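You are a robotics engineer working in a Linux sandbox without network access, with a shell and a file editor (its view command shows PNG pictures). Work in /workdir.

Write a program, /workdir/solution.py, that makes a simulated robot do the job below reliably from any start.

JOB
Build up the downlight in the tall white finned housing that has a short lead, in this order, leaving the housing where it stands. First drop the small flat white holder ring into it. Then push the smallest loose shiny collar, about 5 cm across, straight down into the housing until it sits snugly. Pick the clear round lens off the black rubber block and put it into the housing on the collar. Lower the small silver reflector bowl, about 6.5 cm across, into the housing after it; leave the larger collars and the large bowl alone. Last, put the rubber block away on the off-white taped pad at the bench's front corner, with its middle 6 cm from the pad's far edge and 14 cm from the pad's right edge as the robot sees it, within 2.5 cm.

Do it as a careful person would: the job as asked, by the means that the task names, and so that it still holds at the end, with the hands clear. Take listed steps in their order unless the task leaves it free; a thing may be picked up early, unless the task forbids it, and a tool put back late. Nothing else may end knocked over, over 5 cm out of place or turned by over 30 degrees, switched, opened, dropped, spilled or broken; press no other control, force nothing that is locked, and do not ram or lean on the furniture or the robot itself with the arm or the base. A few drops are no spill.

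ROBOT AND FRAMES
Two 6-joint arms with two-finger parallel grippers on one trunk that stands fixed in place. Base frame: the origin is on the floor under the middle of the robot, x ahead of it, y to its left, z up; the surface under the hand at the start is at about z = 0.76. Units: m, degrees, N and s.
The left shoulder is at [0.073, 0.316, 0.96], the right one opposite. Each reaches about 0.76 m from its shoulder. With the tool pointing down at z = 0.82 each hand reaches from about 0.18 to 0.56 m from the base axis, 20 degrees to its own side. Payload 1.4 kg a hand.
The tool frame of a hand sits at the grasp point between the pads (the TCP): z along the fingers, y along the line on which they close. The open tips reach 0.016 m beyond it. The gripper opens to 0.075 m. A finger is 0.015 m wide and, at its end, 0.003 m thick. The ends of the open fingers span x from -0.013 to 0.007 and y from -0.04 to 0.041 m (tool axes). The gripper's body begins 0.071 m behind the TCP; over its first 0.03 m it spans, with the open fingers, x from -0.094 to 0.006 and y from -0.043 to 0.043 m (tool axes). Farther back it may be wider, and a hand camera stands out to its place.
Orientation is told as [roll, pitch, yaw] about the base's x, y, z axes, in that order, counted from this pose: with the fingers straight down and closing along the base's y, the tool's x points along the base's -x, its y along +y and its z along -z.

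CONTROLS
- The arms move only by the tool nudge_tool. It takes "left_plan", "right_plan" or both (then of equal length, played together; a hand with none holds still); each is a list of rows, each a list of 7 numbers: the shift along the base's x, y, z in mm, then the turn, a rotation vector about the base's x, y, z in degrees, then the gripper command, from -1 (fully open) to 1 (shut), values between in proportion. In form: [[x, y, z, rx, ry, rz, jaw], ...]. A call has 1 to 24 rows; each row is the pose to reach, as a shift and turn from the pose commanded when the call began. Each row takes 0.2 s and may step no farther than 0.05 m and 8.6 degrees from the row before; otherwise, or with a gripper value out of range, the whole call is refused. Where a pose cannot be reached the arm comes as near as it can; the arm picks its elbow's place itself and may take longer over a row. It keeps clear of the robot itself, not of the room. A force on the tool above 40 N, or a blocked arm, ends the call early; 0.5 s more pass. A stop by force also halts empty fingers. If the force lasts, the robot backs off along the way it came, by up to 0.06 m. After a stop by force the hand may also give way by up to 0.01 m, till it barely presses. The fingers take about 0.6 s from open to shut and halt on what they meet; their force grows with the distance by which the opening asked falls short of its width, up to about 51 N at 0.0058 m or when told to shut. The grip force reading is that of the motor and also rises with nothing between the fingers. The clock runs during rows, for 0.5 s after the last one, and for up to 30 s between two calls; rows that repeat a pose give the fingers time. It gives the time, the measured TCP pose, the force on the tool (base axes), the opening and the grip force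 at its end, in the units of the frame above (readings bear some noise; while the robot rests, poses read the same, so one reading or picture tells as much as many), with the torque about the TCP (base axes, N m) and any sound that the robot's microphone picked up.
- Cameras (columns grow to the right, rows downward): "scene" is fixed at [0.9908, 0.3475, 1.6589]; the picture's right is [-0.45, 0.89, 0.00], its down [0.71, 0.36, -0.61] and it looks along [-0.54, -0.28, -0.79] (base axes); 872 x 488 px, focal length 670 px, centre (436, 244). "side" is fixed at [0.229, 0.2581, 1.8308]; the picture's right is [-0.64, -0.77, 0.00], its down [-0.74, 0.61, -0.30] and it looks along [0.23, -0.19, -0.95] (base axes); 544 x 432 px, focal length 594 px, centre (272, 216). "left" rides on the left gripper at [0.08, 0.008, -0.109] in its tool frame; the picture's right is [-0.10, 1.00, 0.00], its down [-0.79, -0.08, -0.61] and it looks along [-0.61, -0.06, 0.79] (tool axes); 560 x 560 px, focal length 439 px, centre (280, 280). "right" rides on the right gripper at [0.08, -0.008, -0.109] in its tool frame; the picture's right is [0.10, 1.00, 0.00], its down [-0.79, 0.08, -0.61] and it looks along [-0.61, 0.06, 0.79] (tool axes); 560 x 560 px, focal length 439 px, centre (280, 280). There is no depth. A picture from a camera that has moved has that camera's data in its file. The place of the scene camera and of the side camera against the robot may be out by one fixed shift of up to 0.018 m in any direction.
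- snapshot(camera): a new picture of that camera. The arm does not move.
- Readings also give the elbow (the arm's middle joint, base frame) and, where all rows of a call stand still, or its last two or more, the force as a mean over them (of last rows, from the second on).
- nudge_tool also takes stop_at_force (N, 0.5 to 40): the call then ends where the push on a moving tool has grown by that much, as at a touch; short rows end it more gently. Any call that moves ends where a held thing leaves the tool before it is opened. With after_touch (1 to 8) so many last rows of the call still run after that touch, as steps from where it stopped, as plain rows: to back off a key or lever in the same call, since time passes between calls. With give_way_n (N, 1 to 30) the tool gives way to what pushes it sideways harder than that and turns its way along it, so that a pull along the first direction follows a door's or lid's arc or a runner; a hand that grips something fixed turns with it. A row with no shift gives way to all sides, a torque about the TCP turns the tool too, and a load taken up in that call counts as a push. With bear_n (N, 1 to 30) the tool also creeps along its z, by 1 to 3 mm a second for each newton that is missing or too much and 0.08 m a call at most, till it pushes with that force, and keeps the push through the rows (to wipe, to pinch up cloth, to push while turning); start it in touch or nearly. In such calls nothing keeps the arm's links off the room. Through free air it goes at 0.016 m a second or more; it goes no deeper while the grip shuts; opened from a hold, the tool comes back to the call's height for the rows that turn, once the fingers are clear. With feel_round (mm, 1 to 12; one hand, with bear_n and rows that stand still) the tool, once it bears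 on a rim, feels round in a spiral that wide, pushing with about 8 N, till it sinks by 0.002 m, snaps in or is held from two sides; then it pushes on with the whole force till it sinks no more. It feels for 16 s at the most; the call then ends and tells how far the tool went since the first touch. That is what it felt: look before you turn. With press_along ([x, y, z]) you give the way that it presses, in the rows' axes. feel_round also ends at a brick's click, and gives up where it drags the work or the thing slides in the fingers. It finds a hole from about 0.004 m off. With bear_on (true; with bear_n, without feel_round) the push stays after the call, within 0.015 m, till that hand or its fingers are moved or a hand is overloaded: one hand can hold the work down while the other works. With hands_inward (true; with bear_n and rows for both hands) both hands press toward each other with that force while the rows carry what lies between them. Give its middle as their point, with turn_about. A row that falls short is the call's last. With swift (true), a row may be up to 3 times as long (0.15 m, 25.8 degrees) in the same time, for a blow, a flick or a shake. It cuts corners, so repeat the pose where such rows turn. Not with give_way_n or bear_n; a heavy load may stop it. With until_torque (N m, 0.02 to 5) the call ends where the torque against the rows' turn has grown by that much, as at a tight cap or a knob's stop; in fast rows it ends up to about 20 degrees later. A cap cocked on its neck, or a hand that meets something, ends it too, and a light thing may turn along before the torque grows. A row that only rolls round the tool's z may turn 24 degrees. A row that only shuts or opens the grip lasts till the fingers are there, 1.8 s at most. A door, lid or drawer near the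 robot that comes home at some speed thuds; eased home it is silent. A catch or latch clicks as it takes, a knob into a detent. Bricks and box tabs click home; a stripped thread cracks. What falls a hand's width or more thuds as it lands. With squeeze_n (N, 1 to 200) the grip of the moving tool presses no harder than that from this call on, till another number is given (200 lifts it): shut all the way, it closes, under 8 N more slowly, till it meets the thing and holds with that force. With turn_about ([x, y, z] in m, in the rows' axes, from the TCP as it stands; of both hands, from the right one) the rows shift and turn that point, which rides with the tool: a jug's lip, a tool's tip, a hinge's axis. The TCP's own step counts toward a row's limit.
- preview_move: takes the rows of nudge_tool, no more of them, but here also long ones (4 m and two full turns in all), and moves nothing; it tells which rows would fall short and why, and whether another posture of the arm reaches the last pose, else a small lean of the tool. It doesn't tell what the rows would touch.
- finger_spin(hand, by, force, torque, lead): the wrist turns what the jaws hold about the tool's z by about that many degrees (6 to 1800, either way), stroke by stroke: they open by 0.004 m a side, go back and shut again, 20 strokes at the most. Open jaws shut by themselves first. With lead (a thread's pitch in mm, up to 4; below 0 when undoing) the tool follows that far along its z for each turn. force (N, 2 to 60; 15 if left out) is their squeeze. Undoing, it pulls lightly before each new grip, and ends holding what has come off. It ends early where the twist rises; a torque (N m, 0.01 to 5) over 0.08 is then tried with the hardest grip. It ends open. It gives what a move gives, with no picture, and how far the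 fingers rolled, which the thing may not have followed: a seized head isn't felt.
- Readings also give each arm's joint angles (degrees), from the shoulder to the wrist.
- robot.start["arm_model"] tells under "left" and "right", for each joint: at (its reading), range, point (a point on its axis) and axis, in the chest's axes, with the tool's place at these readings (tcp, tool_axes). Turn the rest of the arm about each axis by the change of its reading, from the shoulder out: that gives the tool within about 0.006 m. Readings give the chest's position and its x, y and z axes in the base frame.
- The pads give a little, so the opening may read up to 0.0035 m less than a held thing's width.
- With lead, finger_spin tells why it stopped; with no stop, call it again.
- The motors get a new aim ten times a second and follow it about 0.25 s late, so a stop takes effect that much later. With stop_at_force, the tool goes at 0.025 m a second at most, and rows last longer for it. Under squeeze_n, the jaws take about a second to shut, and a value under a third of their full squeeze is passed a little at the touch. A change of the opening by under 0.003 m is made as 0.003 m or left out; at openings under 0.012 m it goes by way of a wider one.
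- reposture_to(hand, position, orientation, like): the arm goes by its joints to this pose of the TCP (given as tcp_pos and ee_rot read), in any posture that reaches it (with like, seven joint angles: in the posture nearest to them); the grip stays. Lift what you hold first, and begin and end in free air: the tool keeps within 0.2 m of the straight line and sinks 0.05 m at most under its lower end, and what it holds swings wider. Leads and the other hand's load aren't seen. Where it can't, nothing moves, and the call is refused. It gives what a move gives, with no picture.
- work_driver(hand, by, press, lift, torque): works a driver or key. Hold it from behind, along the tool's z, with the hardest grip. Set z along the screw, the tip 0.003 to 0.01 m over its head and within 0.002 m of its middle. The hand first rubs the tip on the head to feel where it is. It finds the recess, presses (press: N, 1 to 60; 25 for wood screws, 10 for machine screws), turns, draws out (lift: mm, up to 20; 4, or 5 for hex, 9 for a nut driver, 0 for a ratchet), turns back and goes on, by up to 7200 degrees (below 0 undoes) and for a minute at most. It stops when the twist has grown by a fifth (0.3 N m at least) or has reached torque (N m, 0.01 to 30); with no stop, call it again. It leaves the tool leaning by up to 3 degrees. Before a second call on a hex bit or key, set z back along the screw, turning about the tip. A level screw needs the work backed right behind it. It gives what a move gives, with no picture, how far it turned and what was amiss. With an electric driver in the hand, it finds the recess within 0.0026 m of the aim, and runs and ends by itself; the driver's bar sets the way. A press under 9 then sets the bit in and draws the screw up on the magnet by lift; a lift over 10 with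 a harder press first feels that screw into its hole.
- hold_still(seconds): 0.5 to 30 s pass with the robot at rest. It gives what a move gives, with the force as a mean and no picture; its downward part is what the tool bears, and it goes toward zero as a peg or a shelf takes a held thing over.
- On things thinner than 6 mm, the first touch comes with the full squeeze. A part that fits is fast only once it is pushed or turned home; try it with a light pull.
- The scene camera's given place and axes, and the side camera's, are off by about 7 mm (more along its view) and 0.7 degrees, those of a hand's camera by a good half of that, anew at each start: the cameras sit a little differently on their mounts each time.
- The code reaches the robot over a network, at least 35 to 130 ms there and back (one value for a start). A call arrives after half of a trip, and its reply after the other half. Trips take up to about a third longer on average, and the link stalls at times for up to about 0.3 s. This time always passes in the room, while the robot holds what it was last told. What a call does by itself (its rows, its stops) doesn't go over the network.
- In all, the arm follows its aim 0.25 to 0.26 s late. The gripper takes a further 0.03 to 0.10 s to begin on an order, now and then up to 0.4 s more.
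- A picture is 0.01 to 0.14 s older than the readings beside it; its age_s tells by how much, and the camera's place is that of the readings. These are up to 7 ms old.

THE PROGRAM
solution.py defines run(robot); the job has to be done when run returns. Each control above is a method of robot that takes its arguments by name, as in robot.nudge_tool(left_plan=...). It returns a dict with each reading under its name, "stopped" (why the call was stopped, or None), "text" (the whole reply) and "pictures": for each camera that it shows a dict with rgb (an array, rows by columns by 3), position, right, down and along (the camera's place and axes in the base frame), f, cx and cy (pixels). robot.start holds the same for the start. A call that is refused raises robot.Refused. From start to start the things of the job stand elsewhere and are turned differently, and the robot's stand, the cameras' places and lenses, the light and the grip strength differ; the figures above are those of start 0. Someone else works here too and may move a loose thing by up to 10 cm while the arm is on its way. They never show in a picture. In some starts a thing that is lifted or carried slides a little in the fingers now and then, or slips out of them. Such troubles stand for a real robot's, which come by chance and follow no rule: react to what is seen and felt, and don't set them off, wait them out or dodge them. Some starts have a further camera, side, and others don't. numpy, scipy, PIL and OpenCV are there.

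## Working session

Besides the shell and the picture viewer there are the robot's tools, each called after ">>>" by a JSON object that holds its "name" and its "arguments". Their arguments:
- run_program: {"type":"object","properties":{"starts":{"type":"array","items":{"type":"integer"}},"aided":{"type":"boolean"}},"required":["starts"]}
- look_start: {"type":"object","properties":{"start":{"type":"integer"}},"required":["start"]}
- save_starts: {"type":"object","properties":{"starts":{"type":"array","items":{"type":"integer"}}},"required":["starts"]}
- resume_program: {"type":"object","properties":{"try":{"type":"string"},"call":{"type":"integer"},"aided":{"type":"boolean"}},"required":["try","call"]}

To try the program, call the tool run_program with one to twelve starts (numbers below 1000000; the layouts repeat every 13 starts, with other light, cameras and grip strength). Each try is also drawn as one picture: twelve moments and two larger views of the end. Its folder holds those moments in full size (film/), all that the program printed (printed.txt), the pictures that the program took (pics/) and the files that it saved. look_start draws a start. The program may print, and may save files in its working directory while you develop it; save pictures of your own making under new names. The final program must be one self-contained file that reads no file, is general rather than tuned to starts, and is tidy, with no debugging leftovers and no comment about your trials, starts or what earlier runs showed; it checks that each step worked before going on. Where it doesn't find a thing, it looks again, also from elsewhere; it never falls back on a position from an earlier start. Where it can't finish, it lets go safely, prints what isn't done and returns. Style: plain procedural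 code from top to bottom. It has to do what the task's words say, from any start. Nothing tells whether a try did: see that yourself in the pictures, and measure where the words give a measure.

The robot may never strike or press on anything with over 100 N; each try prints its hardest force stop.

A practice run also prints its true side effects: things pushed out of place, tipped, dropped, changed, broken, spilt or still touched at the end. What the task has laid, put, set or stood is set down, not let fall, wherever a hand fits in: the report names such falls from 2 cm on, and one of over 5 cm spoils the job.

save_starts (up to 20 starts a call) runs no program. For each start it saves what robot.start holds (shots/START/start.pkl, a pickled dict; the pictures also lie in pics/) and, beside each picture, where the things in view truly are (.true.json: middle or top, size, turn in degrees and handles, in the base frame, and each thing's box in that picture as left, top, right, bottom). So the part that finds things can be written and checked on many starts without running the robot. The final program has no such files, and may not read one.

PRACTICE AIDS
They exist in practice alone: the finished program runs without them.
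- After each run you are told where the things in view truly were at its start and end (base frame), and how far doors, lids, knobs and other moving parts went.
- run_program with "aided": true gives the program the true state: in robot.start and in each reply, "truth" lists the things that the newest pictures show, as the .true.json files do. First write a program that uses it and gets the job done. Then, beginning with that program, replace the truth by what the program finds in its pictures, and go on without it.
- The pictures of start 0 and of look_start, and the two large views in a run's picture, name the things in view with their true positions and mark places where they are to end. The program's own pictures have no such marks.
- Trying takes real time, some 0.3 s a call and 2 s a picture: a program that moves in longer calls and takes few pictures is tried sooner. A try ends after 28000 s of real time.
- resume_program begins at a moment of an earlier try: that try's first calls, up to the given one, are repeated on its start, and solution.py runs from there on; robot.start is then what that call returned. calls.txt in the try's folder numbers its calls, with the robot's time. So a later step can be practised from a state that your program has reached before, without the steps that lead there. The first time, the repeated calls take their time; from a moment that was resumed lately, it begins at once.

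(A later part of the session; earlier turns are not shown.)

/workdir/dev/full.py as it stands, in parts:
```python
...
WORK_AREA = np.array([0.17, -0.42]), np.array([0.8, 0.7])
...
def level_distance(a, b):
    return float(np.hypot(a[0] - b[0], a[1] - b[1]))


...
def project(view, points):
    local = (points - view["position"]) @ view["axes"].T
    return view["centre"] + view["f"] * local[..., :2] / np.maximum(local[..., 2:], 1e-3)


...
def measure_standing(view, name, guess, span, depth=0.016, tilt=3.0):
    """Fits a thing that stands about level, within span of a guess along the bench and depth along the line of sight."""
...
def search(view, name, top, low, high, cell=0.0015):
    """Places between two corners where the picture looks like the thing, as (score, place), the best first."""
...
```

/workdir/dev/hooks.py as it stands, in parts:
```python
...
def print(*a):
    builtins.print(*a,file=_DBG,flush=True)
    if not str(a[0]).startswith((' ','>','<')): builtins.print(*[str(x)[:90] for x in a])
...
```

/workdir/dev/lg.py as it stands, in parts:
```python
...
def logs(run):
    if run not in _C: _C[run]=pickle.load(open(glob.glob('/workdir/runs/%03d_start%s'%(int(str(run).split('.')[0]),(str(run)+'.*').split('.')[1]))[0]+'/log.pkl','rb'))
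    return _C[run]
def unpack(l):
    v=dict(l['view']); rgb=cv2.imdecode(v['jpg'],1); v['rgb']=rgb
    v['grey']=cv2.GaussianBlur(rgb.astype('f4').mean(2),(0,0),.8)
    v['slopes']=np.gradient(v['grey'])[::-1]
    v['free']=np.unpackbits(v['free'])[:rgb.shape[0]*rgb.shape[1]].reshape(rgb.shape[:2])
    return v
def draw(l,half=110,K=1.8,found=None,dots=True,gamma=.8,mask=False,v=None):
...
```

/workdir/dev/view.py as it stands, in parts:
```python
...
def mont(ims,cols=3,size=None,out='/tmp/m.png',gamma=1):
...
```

```bash
cd /workdir/dev; cat p4.py
```

```text
# ---------------------------------------------------------------- finding things

def fixed_views(site):
    """New pictures from the fixed cameras, shifted to agree with what the hand has measured."""
    views = {}
    for camera, shift in site["shifts"].items():
        views[camera] = as_view(site["robot"].snapshot(camera=camera)["pictures"][camera])
        views[camera]["position"] += shift
    return views


def levels(name):
    """The heights at which the top of a loose thing can be."""
    top = BENCH + THINGS[name]["height"]
    return [top + BLOCK[2], top] if name == "lens" else [top]


def survey(site, views):
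    """Lists where each thing still on the bench may be, the likeliest place first, and notes the clear cases."""
    places, taken = {}, []
    for name in site["loose"]:
        hits = [hit for view in views for top in levels(name) for hit in search(view, name, top, *WORK_AREA)]
        places[name] = []
        for score, place in sorted(hits, key=lambda hit: -hit[0]):
            near = min(level_distance(place, site[side]["shoulder"]) for side in site["hands"][name]) < REACH
            if near and all(level_distance(place, other) > 0.035 for other in places[name] + taken):
                if score > 0.8 and not places[name]:
                    site["places"][name] = place
                    taken.append(place)
                places[name].append(place)
    return places


def confirm(arm, view, name, guess, span, level=True, enough=0.62):
    """Measures a standing thing from the hand. As it stands level, its seeming tilt tells how the hand leans."""
    found = measure_standing(view, name, guess, span, tilt=4.0 if level else 1.5)
    correction = turn(-found["tilt"])
    found["top"] = view["tcp"] + correction @ (found["top"] - view["tcp"])
    if found["quality"] < enough or min(abs(found["top"][2] - top) for top in levels(name)) > 0.028:
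        return None
    if level:
        arm["lean"] = correction @ arm["lean"]
    return found


def bench_view(arm):
    """The hand's picture without what it holds."""
    view = hand_view(arm)
    if not arm["calibrated"] and view["gap"] > 0.05 and not arm["load"]:
        arm["calibrated"] = calibrate_mount(arm, view)
        view = hand_view(arm) if arm["calibrated"] else view
    return hide(view, arm["load"]["name"], load_top(arm)) if arm["load"] else view


def locate(arm, site, name):
    """Finds a thing on the bench, moving the hand to one outlook after another till it shows. None if it doesn't."""
    for outlook in OUTLOOKS:
        if outlook:
            look_at(arm, arm["shoulder"] * FLAT + turn([0, 0, outlook[0] * arm["inward"]]) @ [outlook[1], 0, BENCH + 0.1])
        views = list(fixed_views(site).values()) + ([bench_view(arm)] if outlook else [])
        for place in survey(site, views)[name][:2]:
            if level_distance(place, arm["shoulder"]) > REACH:
                continue
            look_at(arm, place)
            view = bench_view(arm)
            hits = sorted((hit for top in levels(name) for hit in search(view, name, top, place[:2] - 0.17, place[:2] + 0.17)),
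                          key=lambda hit: -hit[0])
            for guess, span in [(near, 0.006) for _, near in hits[:2]] + [(place, 0.035)]:
                found = confirm(arm, view, name, guess, span, level=name == "housing")
                if found:
                    site["places"][name] = found["top"]
                    return found
    return None


def register(site, housing):
    """Shifts the fixed cameras so that they see the housing where the hand has measured it."""
    for camera, view in fixed_views(site).items():
        hits = search(view, "housing", levels("housing")[0], housing[:2] - 0.11, housing[:2] + 0.11)
        if hits and level_distance(hits[0][1], housing) < 0.05:
            site["shifts"][camera] = site["shifts"][camera] + (housing - hits[0][1]) * FLAT


# ---------------------------------------------------------------- picking up and setting down

def grip_attitude(arm, site, name, top, yaw, tilt, swings):
    """The attitude nearest to the wished one that the arm reaches and that keeps the hand off the other things."""
    depth, gap = THINGS[name]["grip"][:2]
    others = [(site["places"][other], THINGS[other]["radius"]) for other in site["loose"]
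              if other != name and other in site["places"]]
    options = []
    for swing in swings:
        for change in (0, -6, 6, -12, 12, 18):
            rotation = attitude(yaw + swing, tilt + change)
            points = top - depth * UP + hand_points(gap, rotation)
            room = min([np.maximum(np.hypot(*(points - place).T[:2]) - radius, points[:, 2] - place[2] - 0.008).min()
                        for place, radius in others] + [1.0])
            options.append((abs(swing) / 30 + abs(change) / 4 + max(0, 0.012 - room) * 800, rotation))
    for _, rotation in sorted(options, key=lambda option: option[0]):
        if inverse(arm, top + 0.036 * UP, rotation)[1] and inverse(arm, top - depth * UP, rotation)[1]:
            return rotation
    raise RuntimeError(f"the {name} is out of reach")


def holds(arm, name):
    return abs(reading(arm, "finger_gap") - THINGS[name]["grip"][3]) < 0.0033


def load_top(arm):
    tip, rotation = tip_pose(arm)
    return tip + rotation @ arm["load"]["offset"]


def see_load(arm, view, enough=0.5):
    """Measures how the held thing sits in the fingers: its top and its axis, both in the hand's frame."""
    load, (tip, rotation) = arm["load"], tip_pose(arm)
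    if not holds(arm, load["name"]):
        raise RuntimeError(f"the {load['name']} is no longer in the fingers")
    found = measure_held(view, load["name"], load_top(arm), rotation @ load["axis"], enough)
    if found["quality"] < 0.45:
        raise RuntimeError(f"the {load['name']} sits badly in the fingers")
    load.update(offset=rotation.T @ (found["top"] - tip), axis=rotation.T @ turn(found["tilt"]) @ UP)


def take(arm, site, name, found, tilt):
    """Picks a thing up, looking at it anew at each stage of the way down, and checks that it came along."""
    depth, entry, squeeze, _ = THINGS[name]["grip"]
    top, yaw, swings = found["top"], bearing(arm, found["top"]), (0, 20, -20, 40, -40, 65, -65, 90, -90)
    tilt = max(tilt, least_tilt(arm, top))
    if name == "block" or name == "lens" and top[2] > BENCH + BLOCK[2] / 2 + 0.003:
        if name == "lens":
            found = measure_standing(hide(bench_view(arm), "lens", top), "block", top - 0.003 * UP, 0.016, 0.004, 1.0)
        yaw, swings = yaw + (found["yaw"] - yaw + 90) % 180 - 90, (0, 12, -12)
    rotation = grip_attitude(arm, site, name, top, yaw, tilt, swings)
    set_gap(arm, max(entry, 0.052))
    travel(arm, top + 0.036 * UP, rotation)
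    for height, span in ((0.011, 0.025), (-depth, 0.008)):
        found = confirm(arm, bench_view(arm), name, top, span)
        if not found or not arm["calibrated"]:
            raise RuntimeError(f"the {name} is not to be seen under the hand")
        top = found["top"]
        if entry < 0.052 and height > 0:
            set_gap(arm, entry)
        move(arm, top + height * UP, rotation)
        settle(arm, top + height * UP, 0.002, tries=3)
    set_gap(arm, squeeze, squeeze_n=15)
    if not holds(arm, name):
        set_gap(arm, entry)
        raise RuntimeError(f"the fingers missed the {name}")
    tip, facing = tip_pose(arm)
    arm["load"] = dict(name=name, offset=facing.T @ (top - tip), axis=facing.T @ UP, origin=top, rotation=facing, tilt=tilt)
    move(arm, tip + 0.02 * UP, rotation)
    see_load(arm, hand_view(arm), enough=1.0)


def lower_till_borne(arm, tip, rotation):
    """Goes down to where the load should touch and on in small steps till it does, then takes the push off."""
    move(arm, tip + 0.005 * UP, rotation)
    settle(arm, tip + 0.005 * UP, 0.002, tries=2)
    for beyond in np.arange(0.006, 0.03, 0.005):
        trim(arm, tip - beyond * UP - tip_pose(arm)[0], 0.003)
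        if tip_pose(arm)[0][2] - tip[2] + beyond > 0.006:
            break
    drive(arm, joint_angles(arm))


def release(arm, gap):
    set_gap(arm, gap)
    arm["load"] = None


def set_down(arm, top, rotation):
    load = arm["load"]
    travel(arm, top + 0.03 * UP - rotation @ load["offset"], rotation)
    see_load(arm, hand_view(arm))
    lower_till_borne(arm, top - rotation @ load["offset"], rotation)
    release(arm, THINGS[load["name"]]["grip"][1])
    rise(arm)


def let_go(arm):
    """Frees the hand after a mishap: what it still holds goes back to where it was taken from.

    Returns where the hand was if its load had slipped out, else None.
    """
    load, lost_at = arm["load"], None
    arm["reply"] = arm["robot"].hold_still(seconds=1.5)
    try:
        if load and abs(reading(arm, "finger_gap") - THINGS[load["name"]]["grip"][2]) < 0.003:
            lost_at = tip_pose(arm)[0]
        elif load:
            tip = load["origin"] - load["rotation"] @ load["offset"]
            if level_distance(tip, tip_pose(arm)[0]) > 0.012:
                travel(arm, tip + 0.02 * UP, load["rotation"])
            lower_till_borne(arm, tip, load["rotation"])
            release(arm, THINGS[load["name"]]["grip"][1])
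    except (RuntimeError, arm["robot"].Refused) as trouble:
        print("while setting it back:", trouble)
    arm["load"] = None
    rise(arm)
    set_gap(arm, FULL_GAP)
    return lost_at


# ---------------------------------------------------------------- the housing

def depth_that_fits(gap, rotation):
    """How far under the rim the fingertips can go before the widening fingers touch the mouth."""
    points = hand_points(gap, rotation)
    radii = np.hypot(*points.T[:2])
    return points[(radii > MOUTH - 0.0025) & (radii < THINGS["housing"]["radius"] + 0.008), 2].min()


def line_up(arm, site, rotation):
    """Brings the held part level and centred just over the housing's mouth. Returns the rim's middle and the attitude."""
    load, rim = arm["load"], site["places"]["housing"]
    height = THINGS[load["name"]]["height"]
    travel(arm, rim + (height + 0.018) * UP - rotation @ load["offset"], rotation)
    for _ in range(8):
        view = hand_view(arm)
        see_load(arm, view)
        found = confirm(arm, hide(view, load["name"], load_top(arm)), "housing", rim, 0.02, enough=0.5)
        if not found:
            found = locate(arm, site, "housing")
            if not found:
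                raise RuntimeError("the housing is not to be seen")
            rim = found["top"]
            rotation = attitude(bearing(arm, rim), least_tilt(arm, rim, load["tilt"]))
            travel(arm, rim + (height + 0.018) * UP - rotation @ load["offset"], rotation)
            continue
        rim = site["places"]["housing"] = found["top"]
        tip, facing = tip_pose(arm)
        wanted, righting = rim + (height + 0.005) * UP - facing @ load["offset"], turn_onto(facing @ load["axis"], UP)
        if np.linalg.norm(righting) > 4 and inverse(arm, wanted + 0.01 * UP, turn(righting) @ facing)[1]:
            rotation = turn(righting) @ facing
            move(arm, rim + (height + 0.01) * UP - rotation @ load["offset"], rotation)
        elif np.linalg.norm(righting) > (14 if height < 0.01 else 8):
            raise RuntimeError(f"the {load['name']} hangs askew")
        elif np.linalg.norm(wanted - tip) > 0.006:
            move(arm, wanted, rotation)
            settle(arm, wanted, 0.0008)
        elif level_distance(wanted, tip) > 0.0012:
            settle(arm, wanted, 0.0007)
        else:
            return rim, facing
    raise RuntimeError(f"the {load['name']} would not line up with the housing")


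def press_collar(arm, rim, rotation):
    """Pushes the collar straight down with the shut fingertips, harder if it is not home at once."""
    home = rim - THINGS["collar"]["seat"] * UP
    move(arm, home + 0.004 * UP, rotation)
    settle(arm, home + 0.004 * UP, 0.002, tries=2)
    for force in (15, 30):
        arm["reply"] = arm["robot"].nudge_tool(**{arm["side"] + "_plan": [[0] * 6 + [1]] * 24}, bear_n=force,
                                               press_along=[0, 0, -1])
    arm["aim"] = joint_angles(arm)


def put_in(arm, site, name):
    """Takes the held part down into the housing, to its seat or as far as the fingers fit, and lets it go there."""
    load, rim, thing = arm["load"], site["places"]["housing"], THINGS[name]
    rotation = attitude(bearing(arm, rim), least_tilt(arm, rim, load["tilt"]))
    for _ in range(4):
        rim, rotation = line_up(arm, site, rotation)
        mouth = rim + thing["height"] * UP - rotation @ load["offset"]
        seat = rim - thing["seat"] * UP - rotation @ load["offset"]
        end = seat * FLAT + max(seat[2], rim[2] - depth_that_fits(thing["loosen"], rotation)) * UP
        trim(arm, mouth - 0.008 * UP - tip_pose(arm)[0], 0.0016)
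        if settle(arm, mouth - 0.008 * UP, 0.002, tries=2) > 0.005:
            continue
        if name == "reflector":
            lower_till_borne(arm, end, rotation)
        else:
            move(arm, end + 0.001 * UP, rotation)
            settle(arm, end, 0.0015, tries=3)
        if tip_pose(arm)[0][2] - end[2] < 0.008:
            release(arm, thing["loosen"])
            if name in ("ring", "collar"):
                set_gap(arm, 0.0)
            if name == "collar":
                press_collar(arm, rim, rotation)
            move(arm, end * FLAT + (rim[2] + 0.015) * UP, rotation)
            return
    raise RuntimeError(f"the {name} would not go into the housing")


def lies_in_housing(arm, site, name):
    """Looks down into the housing: is the part there, level and at the depth of its seat?"""
    for _ in range(2):
        look_at(arm, site["places"]["housing"], into=True)
        view = hand_view(arm)
        housing = measure_standing(view, "housing", site["places"]["housing"], 0.035)
        if housing["quality"] > 0.5:
            break
        if not locate(arm, site, "housing"):
            return False
    axis = turn(housing["tilt"]) @ UP
    mouth = np.zeros_like(view["free"])
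    cv2.fillConvexPoly(mouth, project(view, housing["top"] + MOUTH * ring_of(36)).astype(np.int32), 1)
    view["free"] &= mouth
    seat = housing["top"] - THINGS[name]["seat"] * axis
    part = measure_standing(view, name, seat, 0.009, depth=0.004)
    return part["quality"] > 0.4 and abs((part["top"] - seat) @ axis) < 0.007


def build_in(arm, site, name):
    """Gets one part into the housing, starting over after a miss or a slip. Returns whether it lies there."""
    for _ in range(TRIES):
        try:
            found = locate(arm, site, name)
            if not found:
                return False
            tilt = max(least_tilt(arm, site["places"]["housing"]), least_tilt(arm, found["top"]))
            take(arm, site, name, found, tilt)
            site["places"].pop(name)
            put_in(arm, site, name)
        except (RuntimeError, arm["robot"].Refused) as trouble:
            print(f"{name}: {trouble}")
            lost_at = let_go(arm)
            if lost_at is None or level_distance(lost_at, site["places"]["housing"]) > 0.06 or not lies_in_housing(arm, site, name):
                continue
        else:
            lies_in_housing(arm, site, name)
        site["loose"].remove(name)
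        return True
    return False


# ---------------------------------------------------------------- the block

def block_and_goal(site, views):
    """The block's place and its goal on the pad, as the mean over the pictures that show both."""
    pairs = []
    for view in views:
        goal = pad_goal(view)
        hits = [measure_standing(view, "block", place, 0.008, depth=0.0, tilt=0.01)
                for _, place in search(view, "block", levels("block")[0], *WORK_AREA)[:3]]
        hits = [hit["top"] for hit in hits if hit["quality"] > 0.7]
        if hits and goal is not None:
            pairs.append((hits[0], goal))
    return np.mean(pairs, 0) if pairs else None


def put_block_away(site):
    """Carries the block to the pad, measures where it has come to lie and moves it again till that is right."""
    left, right = site["left"], site["right"]
    site["loose"].append("block")
    rest(left, -30)
    for _ in range(TRIES):
        pair = block_and_goal(site, fixed_views(site).values())
        if pair is None:
            return False
        block, goal = pair
        if level_distance(block, goal) < 0.011:
            return True
        arm = left if least_tilt(left, goal) < 42 else right
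        shoulder = -30 if arm is left else 40
        try:
            if arm is right and joint_angles(arm)[0] < 20:
                rest(arm, joint_angles(arm)[0])
                rest(arm, shoulder)
            found = locate(arm, site, "block")
            if not found:
                return False
            tilt = max(least_tilt(arm, goal), least_tilt(arm, found["top"]))
            take(arm, site, "block", found, tilt)
            origin = arm["load"]["origin"]
            shift = origin - block if level_distance(origin, block) < 0.03 else (origin - block) * UP
            set_down(arm, goal + shift + BLOCK[2] * UP, attitude(bearing(arm, goal), tilt))
        except (RuntimeError, arm["robot"].Refused) as trouble:
            print(f"block: {trouble}")
            let_go(arm)
        rest(arm, shoulder)
    return False


# ---------------------------------------------------------------- the job

def run(robot):
    left, right = new_arm(robot, "left"), new_arm(robot, "right")
    left["inward"], right["inward"] = -1, 1
    site = dict(robot=robot, left=left, right=right, places={}, loose=["housing", "ring", "reflector", "lens", "collar"],
                hands={name: ["left", "right"] if name == "block" else ["left"] for name in THINGS},
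                shifts={camera: np.zeros(3) for camera in ("scene", "side") if camera in robot.start["pictures"]})
    to_do = PARTS + ["block"]
    try:
        if tip_pose(right)[0][1] > -0.25:
            rest(right, joint_angles(right)[0])
        housing = locate(left, site, "housing")
        if housing:
            register(site, housing["top"])
            while to_do and (put_block_away(site) if to_do[0] == "block" else build_in(left, site, to_do[0])):
                to_do.pop(0)
    except (RuntimeError, robot.Refused) as trouble:
        print("stopped:", trouble)
    if to_do:
        for arm in (left, right):
            if arm["load"] or arm is left:
                let_go(arm)
        print("not done:", ", ".join(to_do))
    else:
        print("done")
```

```bash
cd /workdir/dev; cat hooks.py; cat mk.sh; cat tr.sh; cat ed.py; cat lg.py; cat x1.py; ls /workdir /workdir/runs
```

```text
# ======== development hooks
import pickle, time as _time, traceback
np.set_printoptions(precision=1,suppress=True,linewidth=200)
LOG=[]; _R={}
import builtins
_DBG=open('dbg.txt','w')
def print(*a):
    builtins.print(*a,file=_DBG,flush=True)
    if not str(a[0]).startswith((' ','>','<')): builtins.print(*[str(x)[:90] for x in a])
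NM=dict(housing='downlight housing',ring='holder ring',collar='reflector collar',lens='lens',reflector='reflector',block='rubber block')
_as_view=as_view
def as_view(picture):
    v=_as_view(picture); v['jpg']=cv2.imencode('.png',np.asarray(picture['rgb'],'u1'))[1]; v['id']=_R['n']=_R.get('n',0)+1; return v
def _logged(fn):
    f0=globals()[fn]
    def g(view,name,guess,*a,**k):
        f=f0(view,name,guess,*a,**k)
        import sys; who=sys._getframe(1).f_code.co_name
        t=_R.get('T',{}).get(NM[name]); e=''
        if t and t.get('foot_top_z'): e=(f['top']-np.r_[t['centre'][:2],t['foot_top_z'][0]+THINGS[name]['height']])*1e3
        print(f'   [{len(LOG)}] {who} {name}',f['top']*1e3,'d',(f['top']-guess)*1e3,'tilt',f['tilt'][:2],'yaw %.0f'%f['yaw'] if name=='block' else '','q %.2f'%f['quality'],'err',e)
        LOG.append(dict(tag=who+' '+name,name=name,fn=fn,found=dict(f),args=(guess,*a),kw=k,truth=_R.get('T'),call=_R['calls'],view={k:(np.packbits(v) if k=='free' else v) for k,v in view.items() if k not in('grey','slopes')}))
        return f
    globals()[fn]=g
_logged('measure_standing'); _logged('measure_held')
_drive=drive
def _state(arm,tag):
    T=_R.get('T',{}); h=T.get(NM['housing']); n=_R.get('part'); t=T.get(NM.get(n)); s=''
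    if h: s+=' H %s t%s'%(np.array(h['centre'])*1e3,h.get('tilt'))
    if h and t: s+=' %s-H %s bot %.0f t%s'%(n[:3],(np.array(t['centre'])-h['centre'])[:2]*1e3,t['foot_top_z'][0]*1e3,t.get('tilt'))
    print('      .',_R['calls'],tag,'tip',tip_pose(arm)[0]*1e3,'F',reading(arm,'wrist_force'),'gap %.1f/%.0f'%(reading(arm,'finger_gap')*1e3,reading(arm,'gripper_force')),s.replace('. ',' ').replace('.]',']'))
def drive(arm,aim):
    import sys; who=sys._getframe(3).f_code.co_name
    if arm['load']: _R['part']=arm['load']['name']
    try: _drive(arm,aim)
    finally: _state(arm,who)
_set_gap=set_gap
def set_gap(arm,gap,**k):
    _set_gap(arm,gap,**k); _state(arm,'gap>%.1f'%(gap*1e3))
def _wrap(fn,after=None):
    f=globals()[fn]
    def g(*a,**k):
        arm=a[0] if 'side' in a[0] else a[0]['left']
        print(f"> {fn} {[x for x in a[1:] if isinstance(x,(str,int,float))]} t={arm['reply']['time']} call={_R['calls']}")
        try: r=f(*a,**k)
        except Exception as e:
            print('< raised',fn,repr(e)); raise
        if after: after(arm,a,r)
        return r
    globals()[fn]=g
def _tip(arm,a,r): print('<  tip',tip_pose(arm)[0]*1e3,'gap',reading(arm,'finger_gap')*1e3,'F',reading(arm,'wrist_force'),r if isinstance(r,(bool,np.bool_)) else '')
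for _f in ('locate','take','put_in','let_go','set_down','build_in','put_block_away','line_up'): _wrap(_f)
for _f in ('press_collar','lies_in_housing','lower_till_borne','calibrate_mount'): _wrap(_f,_tip)
_release=release
def release(arm,gap):
    load=arm['load']; print('  release',load['name'],'top',load_top(arm)*1e3,'off',tip_pose(arm)[1]@load['offset']*1e3); _truth(arm,load['name']); _release(arm,gap); _truth(arm,load['name'])
def _truth(arm,n):
    if 'truth' in arm['reply']:
        T={x['name']:x for x in arm['reply']['truth']}
        print('  TRUE',[(k,t['centre'],t.get('tilt'),t.get('foot_top_z')) for k in (n,'housing') for t in [T.get(NM[k])] if t])
_bg=block_and_goal
def block_and_goal(site,views):
    r=_bg(site,views); print('  block/goal',None if r is None else (r*1e3).ravel()); return r
class _Count:
    def __init__(s,r): s.r=r
    def __getattr__(s,k):
        a=getattr(s.r,k)
        if k in ('start','Refused'): return a
        def g(**kw):
            _R['calls']+=1; _R['pics']+=k=='snapshot'; o=a(**kw)
            if 'truth' in o: _R['T']={x['name']:x for x in o['truth']}
            if o['stopped']: print('  STOPPED',k,o['stopped'],o['text'][-200:].replace('\n',' | ') if 0 else '')
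            if kw.get('bear_n'): print('  bear',o['left_tcp_pos'],o['left_wrist_force'],o['stopped'],[l for l in o['text'].split('\n') if not l.startswith(('left','right','chest','time','truth'))])
            return o
        return g
_run=run
def run(robot):
    _R.update(calls=0,pics=0); t=_time.time()
    try: _run(_Count(robot))
    finally:
        pickle.dump(LOG,open('log.pkl','wb'))
        print('calls',_R['calls'],'pics',_R['pics'],'real %.0f s'%(_time.time()-t),'cpu %.0f'%_time.process_time())
cd /workdir; cat dev/p1.py dev/p2.py dev/p3.py dev/p4.py > dev/full.py; cat dev/full.py dev/hooks.py "$@" > solution.py; python3 -m py_compile solution.py
# usage: tr.sh run start from-pattern lines [nth]
awk -v p="$3" -v n="${5:-1}" 'index($0,p){c++} c>=n{print}' /workdir/runs/$(printf %03d $1)_start$2/dbg.txt | head -$4 | sed 's/^ *//; s/  */ /g; s/\[ /[/g' | cut -c1-${W:-190}
class Ed:
    def __init__(s,f): s.f='/workdir/dev/'+f; s.s=open(s.f).read()
    def rep(s,a,b):
        assert s.s.count(a)>=1,a
        s.s=s.s.replace(a,b); return s
    def sub(s,a,b,new):
        i=s.s.index(a); j=s.s.index(b,i+1) if b else len(s.s); s.s=s.s[:i]+new+s.s[j:]; return s
    def save(s): open(s.f,'w').write(s.s)
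import sys; sys.path.insert(0,'/workdir/dev')
from view import *
import full
from full import *
np.set_printoptions(precision=2,suppress=True,linewidth=200)
_C={}
def logs(run):
    if run not in _C: _C[run]=pickle.load(open(glob.glob('/workdir/runs/%03d_start%s'%(int(str(run).split('.')[0]),(str(run)+'.*').split('.')[1]))[0]+'/log.pkl','rb'))
    return _C[run]
def unpack(l):
    v=dict(l['view']); rgb=cv2.imdecode(v['jpg'],1); v['rgb']=rgb
    v['grey']=cv2.GaussianBlur(rgb.astype('f4').mean(2),(0,0),.8)
    v['slopes']=np.gradient(v['grey'])[::-1]
    v['free']=np.unpackbits(v['free'])[:rgb.shape[0]*rgb.shape[1]].reshape(rgb.shape[:2])
    return v
def draw(l,half=110,K=1.8,found=None,dots=True,gamma=.8,mask=False,v=None):
    v=v or unpack(l); f=found or l['found']; name=l['name']
    im=(255*(v['rgb']/255.)**gamma).astype('u1')
    if mask: im[v['free']==0,2]=160
    c=project(v,f['top']); 
    if half is None: c=np.array(im.shape[1::-1])/2; half=max(im.shape)/2
    M=np.array([[K,0,K*(half-c[0])],[0,K,K*(half-c[1])]]); n=int(2*half*K)
    im=cv2.warpAffine(im,M,(n,n),flags=cv2.INTER_CUBIC)
    if dots:
        o=(block_outline(v) if name=='block' else round_outline(v,name))(np.r_[f['top'],f['tilt'][:2],f['yaw']])
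        for u in project(v,o[0][o[4]][::2])@M[:,:2].T+M[:,2]: cv2.circle(im,(int(round(u[0])),int(round(u[1]))),1,(255,0,0),-1)
    cv2.putText(im,'%s q%.2f'%(l.get('lab',l['tag']),f['quality']),(4,14),0,.45,(255,255,0),1)
    return im
if __name__=='__main__':
    kw=eval(sys.argv[2]) if len(sys.argv)>2 else {}
    cols=kw.pop('cols',3); ims=[]
    for part in sys.argv[1].split():
        r,idx=part.split(':'); L=logs(r)
        for i in eval('['+idx+']'):
            L[i]['lab']=f"{r}:{i} "+L[i]['tag'][-22:]; ims.append(draw(L[i],**kw))
    mont(ims,cols=cols)

def _run(robot):
    left,right=new_arm(robot,'left'),new_arm(robot,'right'); left['inward']=-1
    site = dict(robot=robot, left=left, right=right, places={}, loose=["housing", "ring", "reflector", "lens", "collar"],
                hands={name: ["left"] for name in THINGS}, shifts={c: np.zeros(3) for c in ("scene", "side")})
    if tip_pose(right)[0][1] > -0.25: rest(right, joint_angles(right)[0])
    arm=left; rim=locate(left,site,'housing')['top']
    rot=attitude(bearing(arm,rim),least_tilt(arm,rim)); set_gap(arm,.06)
    travel(arm,rim+.035*UP,rot); rim=confirm(arm,bench_view(arm),'housing',rim,.02)['top']
    D=[]
    def rec(j,pic=True):
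        top=None
        if pic:
            v=hand_view(arm); f=as_found(*best_fit(v,outline_of(v,'housing'),[np.r_[rim,0,0,0]],box(*[np.arange(-6,7)*.0012]*3),np.array([.02,.02,.02,3,3,1]))); top=np.r_[f['top'],f['tilt'][:2]]
        D.append(dict(j=j,aim=arm['aim'].copy(),q=joint_angles(arm),tip=tip_pose(arm)[0],F=reading(arm,'wrist_force'),T=reading(arm,'ft_torque'),top=top,J=forward(arm,joint_angles(arm))[2],t=arm['reply']['time']))
    set_gap(arm,.03); move(arm,rim+.0*UP,rot)
    for j,s in ((4,.2),(3,.2),(2,.12),(0,.08)):
        rec(j)
        for k,d in enumerate([1]*9+[-1]*14+[1]*9):
            a=arm['aim'].copy(); a[j]+=d*s*(-1 if j==1 else 1); drive(arm,a); rec(j,j in(0,4) or k%2==0)
    pickle.dump(D,open('D.pkl','wb'))
/workdir:
__pycache__
dev
mont.py
pics
runs
shots
solution.py
start0
tab.py

/workdir/runs:
002_start1
003_start1
004_start3
005_start8
006_start11
007_start11
008_start11
009_start11
009_start8
010_start1
011_start1
012_start1
013_start1
014_start1
015_start1
016_start1
018_start1
019_start0
019_start1
019_start6
020_start0
020_start1
020_start6
021_start0
021_start6
022_start6
023_start6
024_start0
```

View /workdir/start0/pics/000_scene.png

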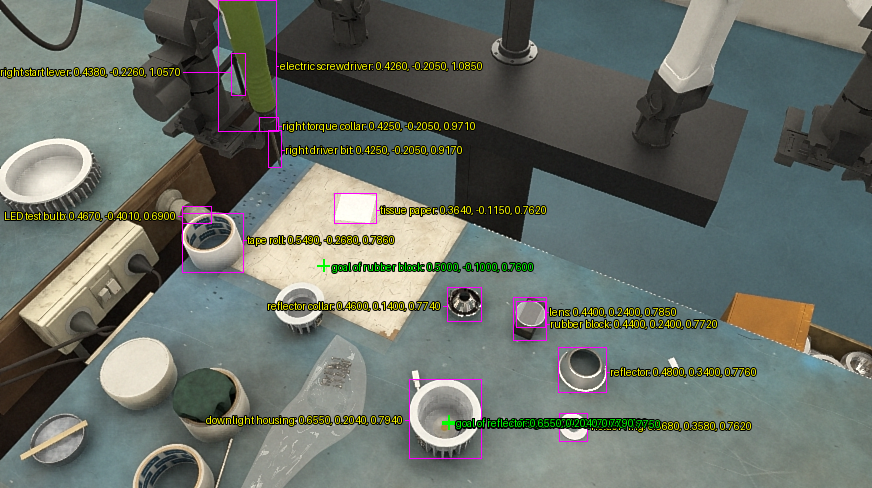

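```bash
cd /workdir; cat dev/x2.py; cat dev/data.py; cat dev/view.py; ls runs/021_start0 runs/021_start6; tail -30 runs/021_start6/dbg.txt | cut -c1-200; tail -12 runs/021_start0/dbg.txt | cut -c1-200
```

```text
def _run(robot):
    left,right=new_arm(robot,'left'),new_arm(robot,'right'); left['inward']=-1
    site = dict(robot=robot, left=left, right=right, places={}, loose=["housing", "ring", "reflector", "lens", "collar"],
                hands={name: ["left"] for name in THINGS}, shifts={c: np.zeros(3) for c in ("scene", "side")})
    if tip_pose(right)[0][1] > -0.25: rest(right, joint_angles(right)[0])
    arm=left; rim=locate(left,site,'housing')['top']
    rot=attitude(bearing(arm,rim),least_tilt(arm,rim)); set_gap(arm,.06)
    travel(arm,rim+.035*UP,rot); rim=confirm(arm,bench_view(arm),'housing',rim,.02)['top']
    D=[]
    def rec(j,pic=True):
        top=None
        if pic:
            v=hand_view(arm); f=as_found(*best_fit(v,outline_of(v,'housing'),[np.r_[rim,0,0,0]],box(*[np.arange(-6,7)*.001]*3),np.array([.02,.02,.02,3,3,1]))); top=np.r_[f['top'],f['tilt'][:2]]
        D.append(dict(j=j,aim=arm['aim'].copy(),q=joint_angles(arm),tip=tip_pose(arm)[0],F=reading(arm,'wrist_force'),T=reading(arm,'ft_torque'),top=top,J=forward(arm,joint_angles(arm))[2],t=arm['reply']['time']))
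    base=least_tilt(arm,rim)
    for extra in (0,6,12):
      for mode in ('like','nolike','nudge'):
        rot=attitude(bearing(arm,rim),base+extra); move(arm,rim+.05*UP,rot); move(arm,rim+.02*UP,rot)
        rad=turn([0,0,bearing(arm,rim)])[:,0]; p0,R0,_=forward(arm,arm['aim']); j=(extra,mode); rec(j,False); last=0
        for k,d in enumerate(np.cumsum([0,0,0,0]+[1]*8+[-1]*12)):
            p=p0+rad*d*.001; o=Rotation.from_matrix(R0).as_euler('xyz',degrees=True).tolist()
            a=arm['aim']
            for _ in range(5):
                at,fa,J=forward(arm,a); a=a+np.degrees(np.linalg.solve(J,np.r_[p-at,np.radians(turn_between(fa,R0))]))
            if mode=='like': drive(arm,a)
            elif mode=='nolike': arm['reply']=robot.reposture_to(hand='left',position=p.tolist(),orientation=o)
            else: arm['reply']=robot.nudge_tool(left_plan=[[*(rad*(d-last)).tolist(),0,0,0,-.6]]*2)
            arm['aim']=a; last=d; rec(j,False); D[-1]['d']=d
    pickle.dump(D,open('D.pkl','wb'))
import sys; sys.path.insert(0,'dev')
import pickle,json,glob,numpy as np,os
from view import *
np.set_printoptions(precision=2,suppress=True,linewidth=200)
NM=dict(housing='downlight housing',ring='holder ring',collar='reflector collar',lens='lens',reflector='reflector',block='rubber block',pad='taped work pad')
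def load(s):
    S=pickle.load(open(f'shots/{s}/start.pkl','rb')); T={}
    for f in [f for k in STARTS if k%13==s%13 for f in glob.glob(f'shots/{k}/pics/*.true.json')]:
        for t in json.load(open(f))['things']: T[t['name']]=t
    return S,T
STARTS=sorted(int(d) for d in os.listdir('shots'))
import pickle,cv2,numpy as np,sys,glob
def mont(ims,cols=3,size=None,out='/tmp/m.png',gamma=1):
    if size: ims=[cv2.resize(i,(size,int(size*i.shape[0]/i.shape[1])),interpolation=cv2.INTER_AREA if size<i.shape[1] else cv2.INTER_CUBIC) for i in ims]
    h=max(i.shape[0] for i in ims); w=max(i.shape[1] for i in ims)
    cols=min(cols,len(ims)); rows=(len(ims)+cols-1)//cols
    m=np.zeros((rows*h,cols*w,3),np.uint8)
    for k,i in enumerate(ims):
        if i.ndim==2: i=np.dstack([i]*3)
        m[k//cols*h:k//cols*h+i.shape[0],k%cols*w:k%cols*w+i.shape[1]]=i
    if gamma!=1: m=(255*(m/255.)**gamma).astype(np.uint8)
    cv2.imwrite(out,m[...,::-1])
runs/021_start0:
calls.txt
dbg.txt
film
film.png
log.pkl
pics
printed.txt
solution.py

runs/021_start6:
calls.txt
dbg.txt
film
film.png
log.pkl
pics
printed.txt
solution.py
      . 184 settle tip [591.6   3.6 821.8] F [-4.4  2.7 -2.9] gap 32.5/0  H [595  10 794] t0 ref-H [0 0] bot 792 t3
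      . 185 lower_till_borne tip [591.7   2.9 820.1] F [ 4.7 -2.2  6.8] gap 32.5/0  H [595  10 794] t0 ref-H [0 0] bot 792 t3
      . 186 lower_till_borne tip [591.6   2.9 819.7] F [0.  0.7 6.5] gap 32.5/0  H [595  10 794] t0 ref-H [0 0] bot 792 t3
      . 187 put_in tip [591.8   3.8 821. ] F [ 0.8 -0.4  0.8] gap 32.5/0  H [595  10 794] t0 ref-H [0 0] bot 792 t3
<  tip [591.8   3.8 821. ] gap 32.5 F [ 0.8 -0.4  0.8] 
  release reflector top [590.3   4.4 828.4] off [-1.4  0.6  7.4]
  TRUE [('reflector', [0.595, 0.01, 0.811], 3, [0.792, 0.83]), ('housing', [0.595, 0.01, 0.794], 0, [0.76, 0.828])]
      . 188 gap>20.0 tip [591.8   3.8 820.9] F [0.6 0.8 0.3] gap 20.6/0  H [595  10 794] t0 ref-H [0 0] bot 792 t3
  TRUE [('reflector', [0.595, 0.01, 0.811], 3, [0.792, 0.83]), ('housing', [0.595, 0.01, 0.794], 0, [0.76, 0.828])]
      . 189 put_in tip [592.4   3.5 850.3] F [ 8.3 -3.2 -1.5] gap 20.6/0  H [595  10 794] t0 ref-H [0 0] bot 792 t3
> lies_in_housing ['reflector'] t=188.1 call=189
      . 190 rise tip [594.    1.4 877.1] F [ 1.5 -1.   0.4] gap 20.6/0  H [595  10 794] t0 ref-H [0 0] bot 792 t3
      . 191 travel tip [611.7   4.2 907.9] F [-7.5  4.  -0.8] gap 20.6/0  H [595  10 794] t0 ref-H [0 0] bot 792 t3
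      . 192 travel tip [619.6   8.8 932.5] F [12.6 -4.9  3.1] gap 20.6/0  H [595  10 794] t0 ref-H [0 0] bot 792 t3
   [50] lies_in_housing housing [591.6  10.3 833.4] d [ 0.5  6.8 -3.8] tilt [1.4 2.2]  q 0.93 err [-3.4  0.3  6.4]
   [51] lies_in_housing reflector [590.4  11.4 826.7] d [-0.9  0.9  2.3] tilt [2.7 1.9]  q 0.70 err [-4.6  1.4  9.7]
<  tip [619.6   8.8 932.5] gap 20.6 F [12.6 -4.9  3.1] True
> put_block_away [] t=191.4 call=193
      . 194 g tip [ 206.2  385.1 1076.7] F [1.  0.3 3.2] gap 20.6/0  H [595  10 794] t0 ref-H [0 0] bot 792 t3
   [52] block_and_goal block [389.2  37.7 784. ] d [-5.8 13.7 -0. ] tilt [ 0. -0.] yaw -5 q 0.68 err [-0.8 -2.3 -0. ]
   [53] block_and_goal block [ 161.5 -343.3  784. ] d [-8.5  7.7  0. ] tilt [0. 0.] yaw -25 q 0.38 err [-228.5 -383.3    0. ]
   [54] block_and_goal block [ 238.6 -207.   784. ] d [-6.4 -6.   0. ] tilt [ 0. -0.] yaw -27 q 0.36 err [-151.4 -247.     0. ]
   [55] block_and_goal block [ 216.  -400.5  784. ] d [ 1. -6.  0.] tilt [-0. -0.] yaw 1 q 0.38 err [-174.  -440.5    0. ]
   [56] block_and_goal block [ 231.1 -285.3  784. ] d [ 8.6  5.7 -0. ] tilt [0. 0.] yaw -90 q 0.50 err [-158.9 -325.3   -0. ]
   [57] block_and_goal block [ 225.7 -275.9  784. ] d [-1.3 -7.4  0. ] tilt [0. 0.] yaw 70 q 0.38 err [-164.3 -315.9    0. ]
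  block/goal None
> let_go [] t=193.5 call=196
      . 198 gap>75.0 tip [ 203.5  383.3 1071.5] F [1.7 0.6 0.7] gap 74.9/0  H [595  10 794] t0 ref-H [0 0] bot 792 t3
not done: block
calls 198 pics 50 real 227 s cpu 15
      . 335 g tip [ 204.5  382.1 1072.2] F [ 2.  -0.8  2.5] gap 20.8/0  H [656 205 794] t0 ref-H [1 1] bot 794 t2
   [99] block_and_goal block [ 779.7 -325.   784. ] d [ 6.7  6.5 -0. ] tilt [0. 0.] yaw -41 q 0.23 err [ 339.7 -565.    -0. ]
   [100] block_and_goal block [ 719.1 -339.2  784. ] d [-2.9 -7.7 -0. ] tilt [-0. -0.] yaw -0 q 0.40 err [ 279.1 -579.2   -0. ]
   [101] block_and_goal block [ 604.4 -330.7  784. ] d [-11.1  -2.2  -0. ] tilt [-0. -0.] yaw -0 q 0.49 err [ 164.4 -570.7   -0. ]
   [102] block_and_goal block [ 630.5 -340.8  784. ] d [-3.  -0.3 -0. ] tilt [-0.  0.] yaw -55 q 0.33 err [ 190.5 -580.8   -0. ]
   [103] block_and_goal block [ 794.3 -314.7  784. ] d [-4.2  4.8 -0. ] tilt [-0.  0.] yaw -18 q 0.34 err [ 354.3 -554.7   -0. ]
   [104] block_and_goal block [298.2  -7.7 784. ] d [  9.7 -15.2   0. ] tilt [ 0. -0.] yaw -79 q 0.50 err [-141.8 -247.7    0. ]
  block/goal None
> let_go [] t=292.6 call=337
      . 339 gap>75.0 tip [ 202.9  383.3 1072.4] F [ 0.5 -0.4  2.6] gap 74.8/0  H [656 205 794] t0 ref-H [1 1] bot 794 t2
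not done: block
calls 339 pics 86 real 364 s cpu 25
```

```bash
cd /workdir; cat > /tmp/a.py <<'E'
import sys; sys.path.insert(0,'/workdir/dev')
from lg import *
ims=[]
for r,ii in (('21.6',(52,55)),('21.0',(99,102))):
    for i in ii:
        l=logs(r)[i]; v=unpack(l); im=v['rgb'].copy()
        t=l['truth']['rubber block']; print(t, im.shape)
        u=project(v,np.array(t['centre'])); cv2.circle(im,(int(u[0]),int(u[1])),30,(255,0,0),1)
        ims.append(im)
mont(ims,cols=2)
E
python3 /tmp/a.py
```

```text
{'name': 'rubber block', 'centre': [0.39, 0.04, 0.772], 'size': [0.03, 0.06, 0.024], 'yaw': -90.0, 'tilt': 0, 'foot_top_z': [0.76, 0.784]} (488, 872, 3)
{'name': 'rubber block', 'centre': [0.39, 0.04, 0.772], 'size': [0.03, 0.06, 0.024], 'yaw': -90.0, 'tilt': 0, 'foot_top_z': [0.76, 0.784]} (432, 544, 3)
{'name': 'rubber block', 'centre': [0.44, 0.24, 0.772], 'size': [0.03, 0.06, 0.024], 'yaw': -90.0, 'tilt': 0, 'foot_top_z': [0.76, 0.784]} (488, 872, 3)
{'name': 'rubber block', 'centre': [0.44, 0.24, 0.772], 'size': [0.03, 0.06, 0.024], 'yaw': -90.0, 'tilt': 0, 'foot_top_z': [0.76, 0.784]} (432, 544, 3)
```

View /tmp/m.png

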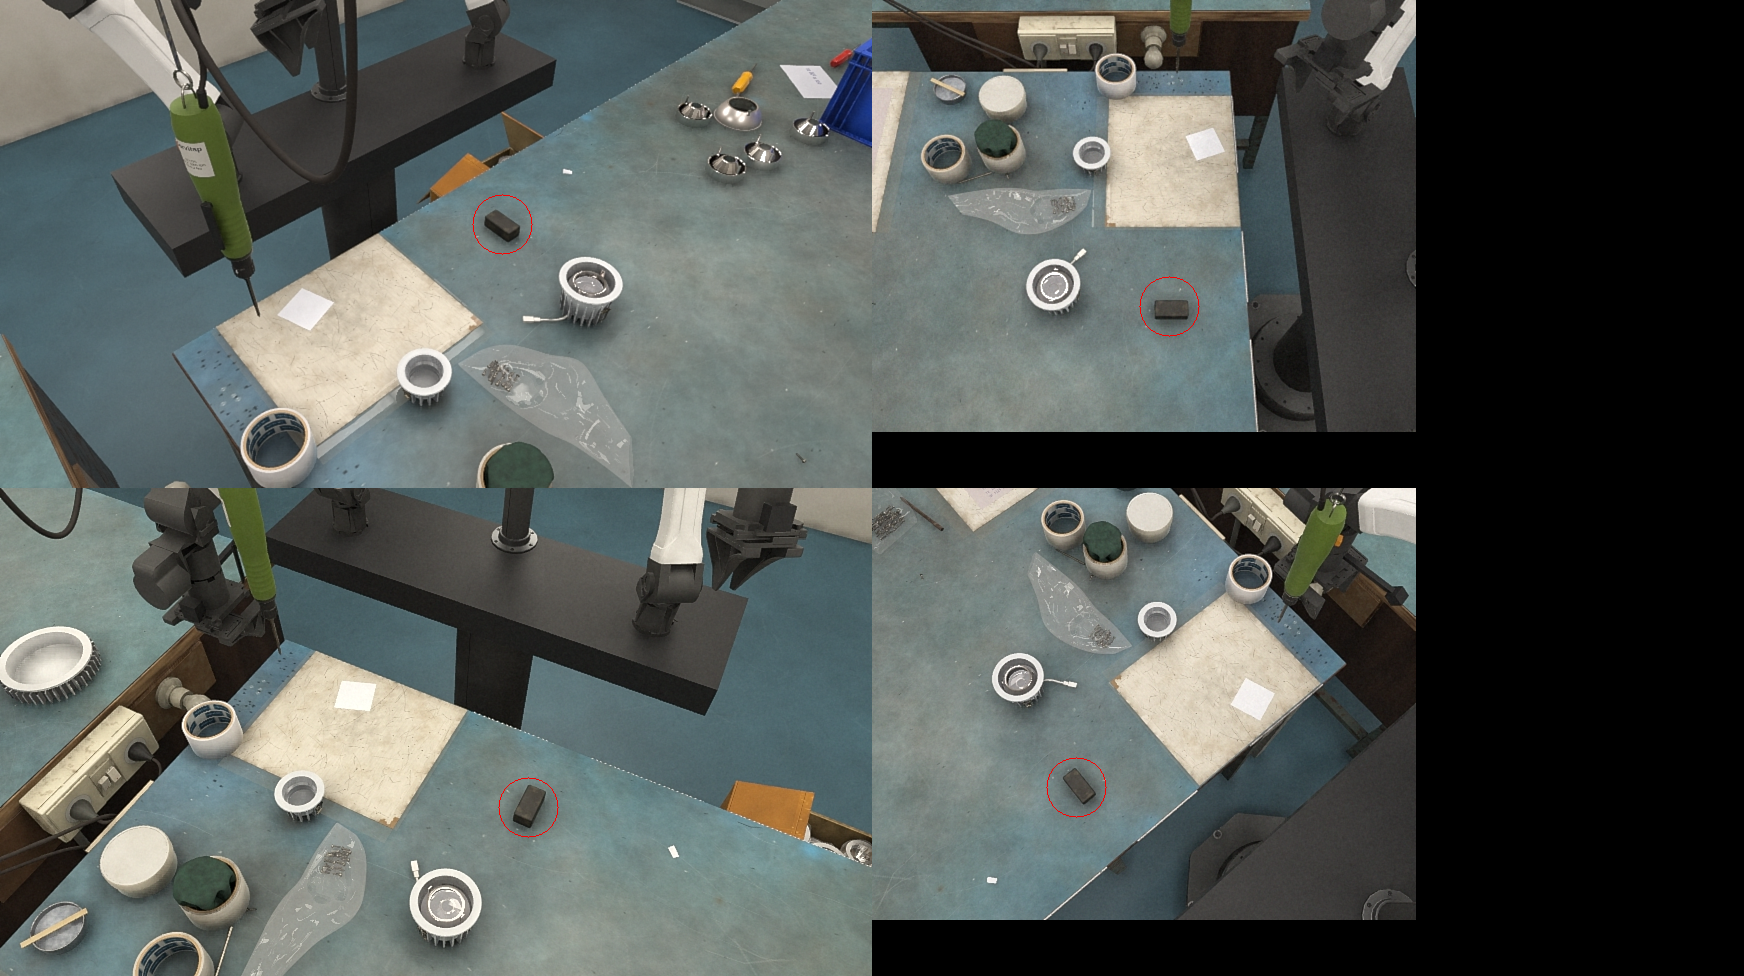

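```bash
cd /workdir; cat > /tmp/a.py <<'E'
import sys; sys.path.insert(0,'/workdir/dev')
from lg import *
ims=[]
for r,ii in (('21.6',(52,55)),('21.0',(99,102))):
    for i in ii:
        l=logs(r)[i]; v=unpack(l)
        t=l['truth']['rubber block']; c=np.r_[t['centre'][:2],.784]
        hs=search(v,'block',.784,*WORK_AREA)
        print([(round(s,2),int(level_distance(p,c)*1e3)) for s,p in hs[:8]])
        f=measure_standing(v,'block',c,.02,depth=0,tilt=.01); print(f, (f['top']-c)*1e3)
        ims.append(draw(l,half=40,K=5,found=f))
mont(ims,cols=4)
E
python3 /tmp/a.py
```

```text
[(1.01, 16), (0.95, 448), (0.93, 281), (0.8, 215), (0.7, 661), (0.62, 181), (0.6, 378), (0.56, 237)]
{'top': array([0.39, 0.04, 0.78]), 'tilt': array([ 0., -0.,  0.]), 'yaw': np.float64(-3.9936284164596265), 'quality': np.float64(0.7)} [-0.76 -2.41 -0.01]
[(1.1, 468), (0.81, 370), (0.81, 348), (0.71, 227), (0.66, 213), (0.64, 16), (0.61, 236), (0.59, 469)]
{'top': array([0.39, 0.04, 0.78]), 'tilt': array([-0., -0.,  0.]), 'yaw': np.float64(-0.09217557499560695), 'quality': np.float64(0.9)} [-1.54  3.98 -0.  ]
[(1.34, 661), (1.17, 637), (1.02, 594), (0.91, 179), (0.79, 576), (0.78, 25), (0.77, 454), (0.76, 235)]
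{'top': array([0.44, 0.24, 0.78]), 'tilt': array([-0., -0.,  0.]), 'yaw': np.float64(0.11196864927991784), 'quality': np.float64(0.9222222222222223)} [-3.67 -1.43 -0.01]
[(1.12, 611), (0.89, 664), (0.88, 277), (0.86, 663), (0.79, 558), (0.78, 614), (0.69, 555), (0.61, 603)]
{'top': array([0.44, 0.23, 0.78]), 'tilt': array([ 0., -0.,  0.]), 'yaw': np.float64(0.18693359531615228), 'quality': np.float64(0.8333333333333334)} [-0.49 -5.18  0.  ]
```

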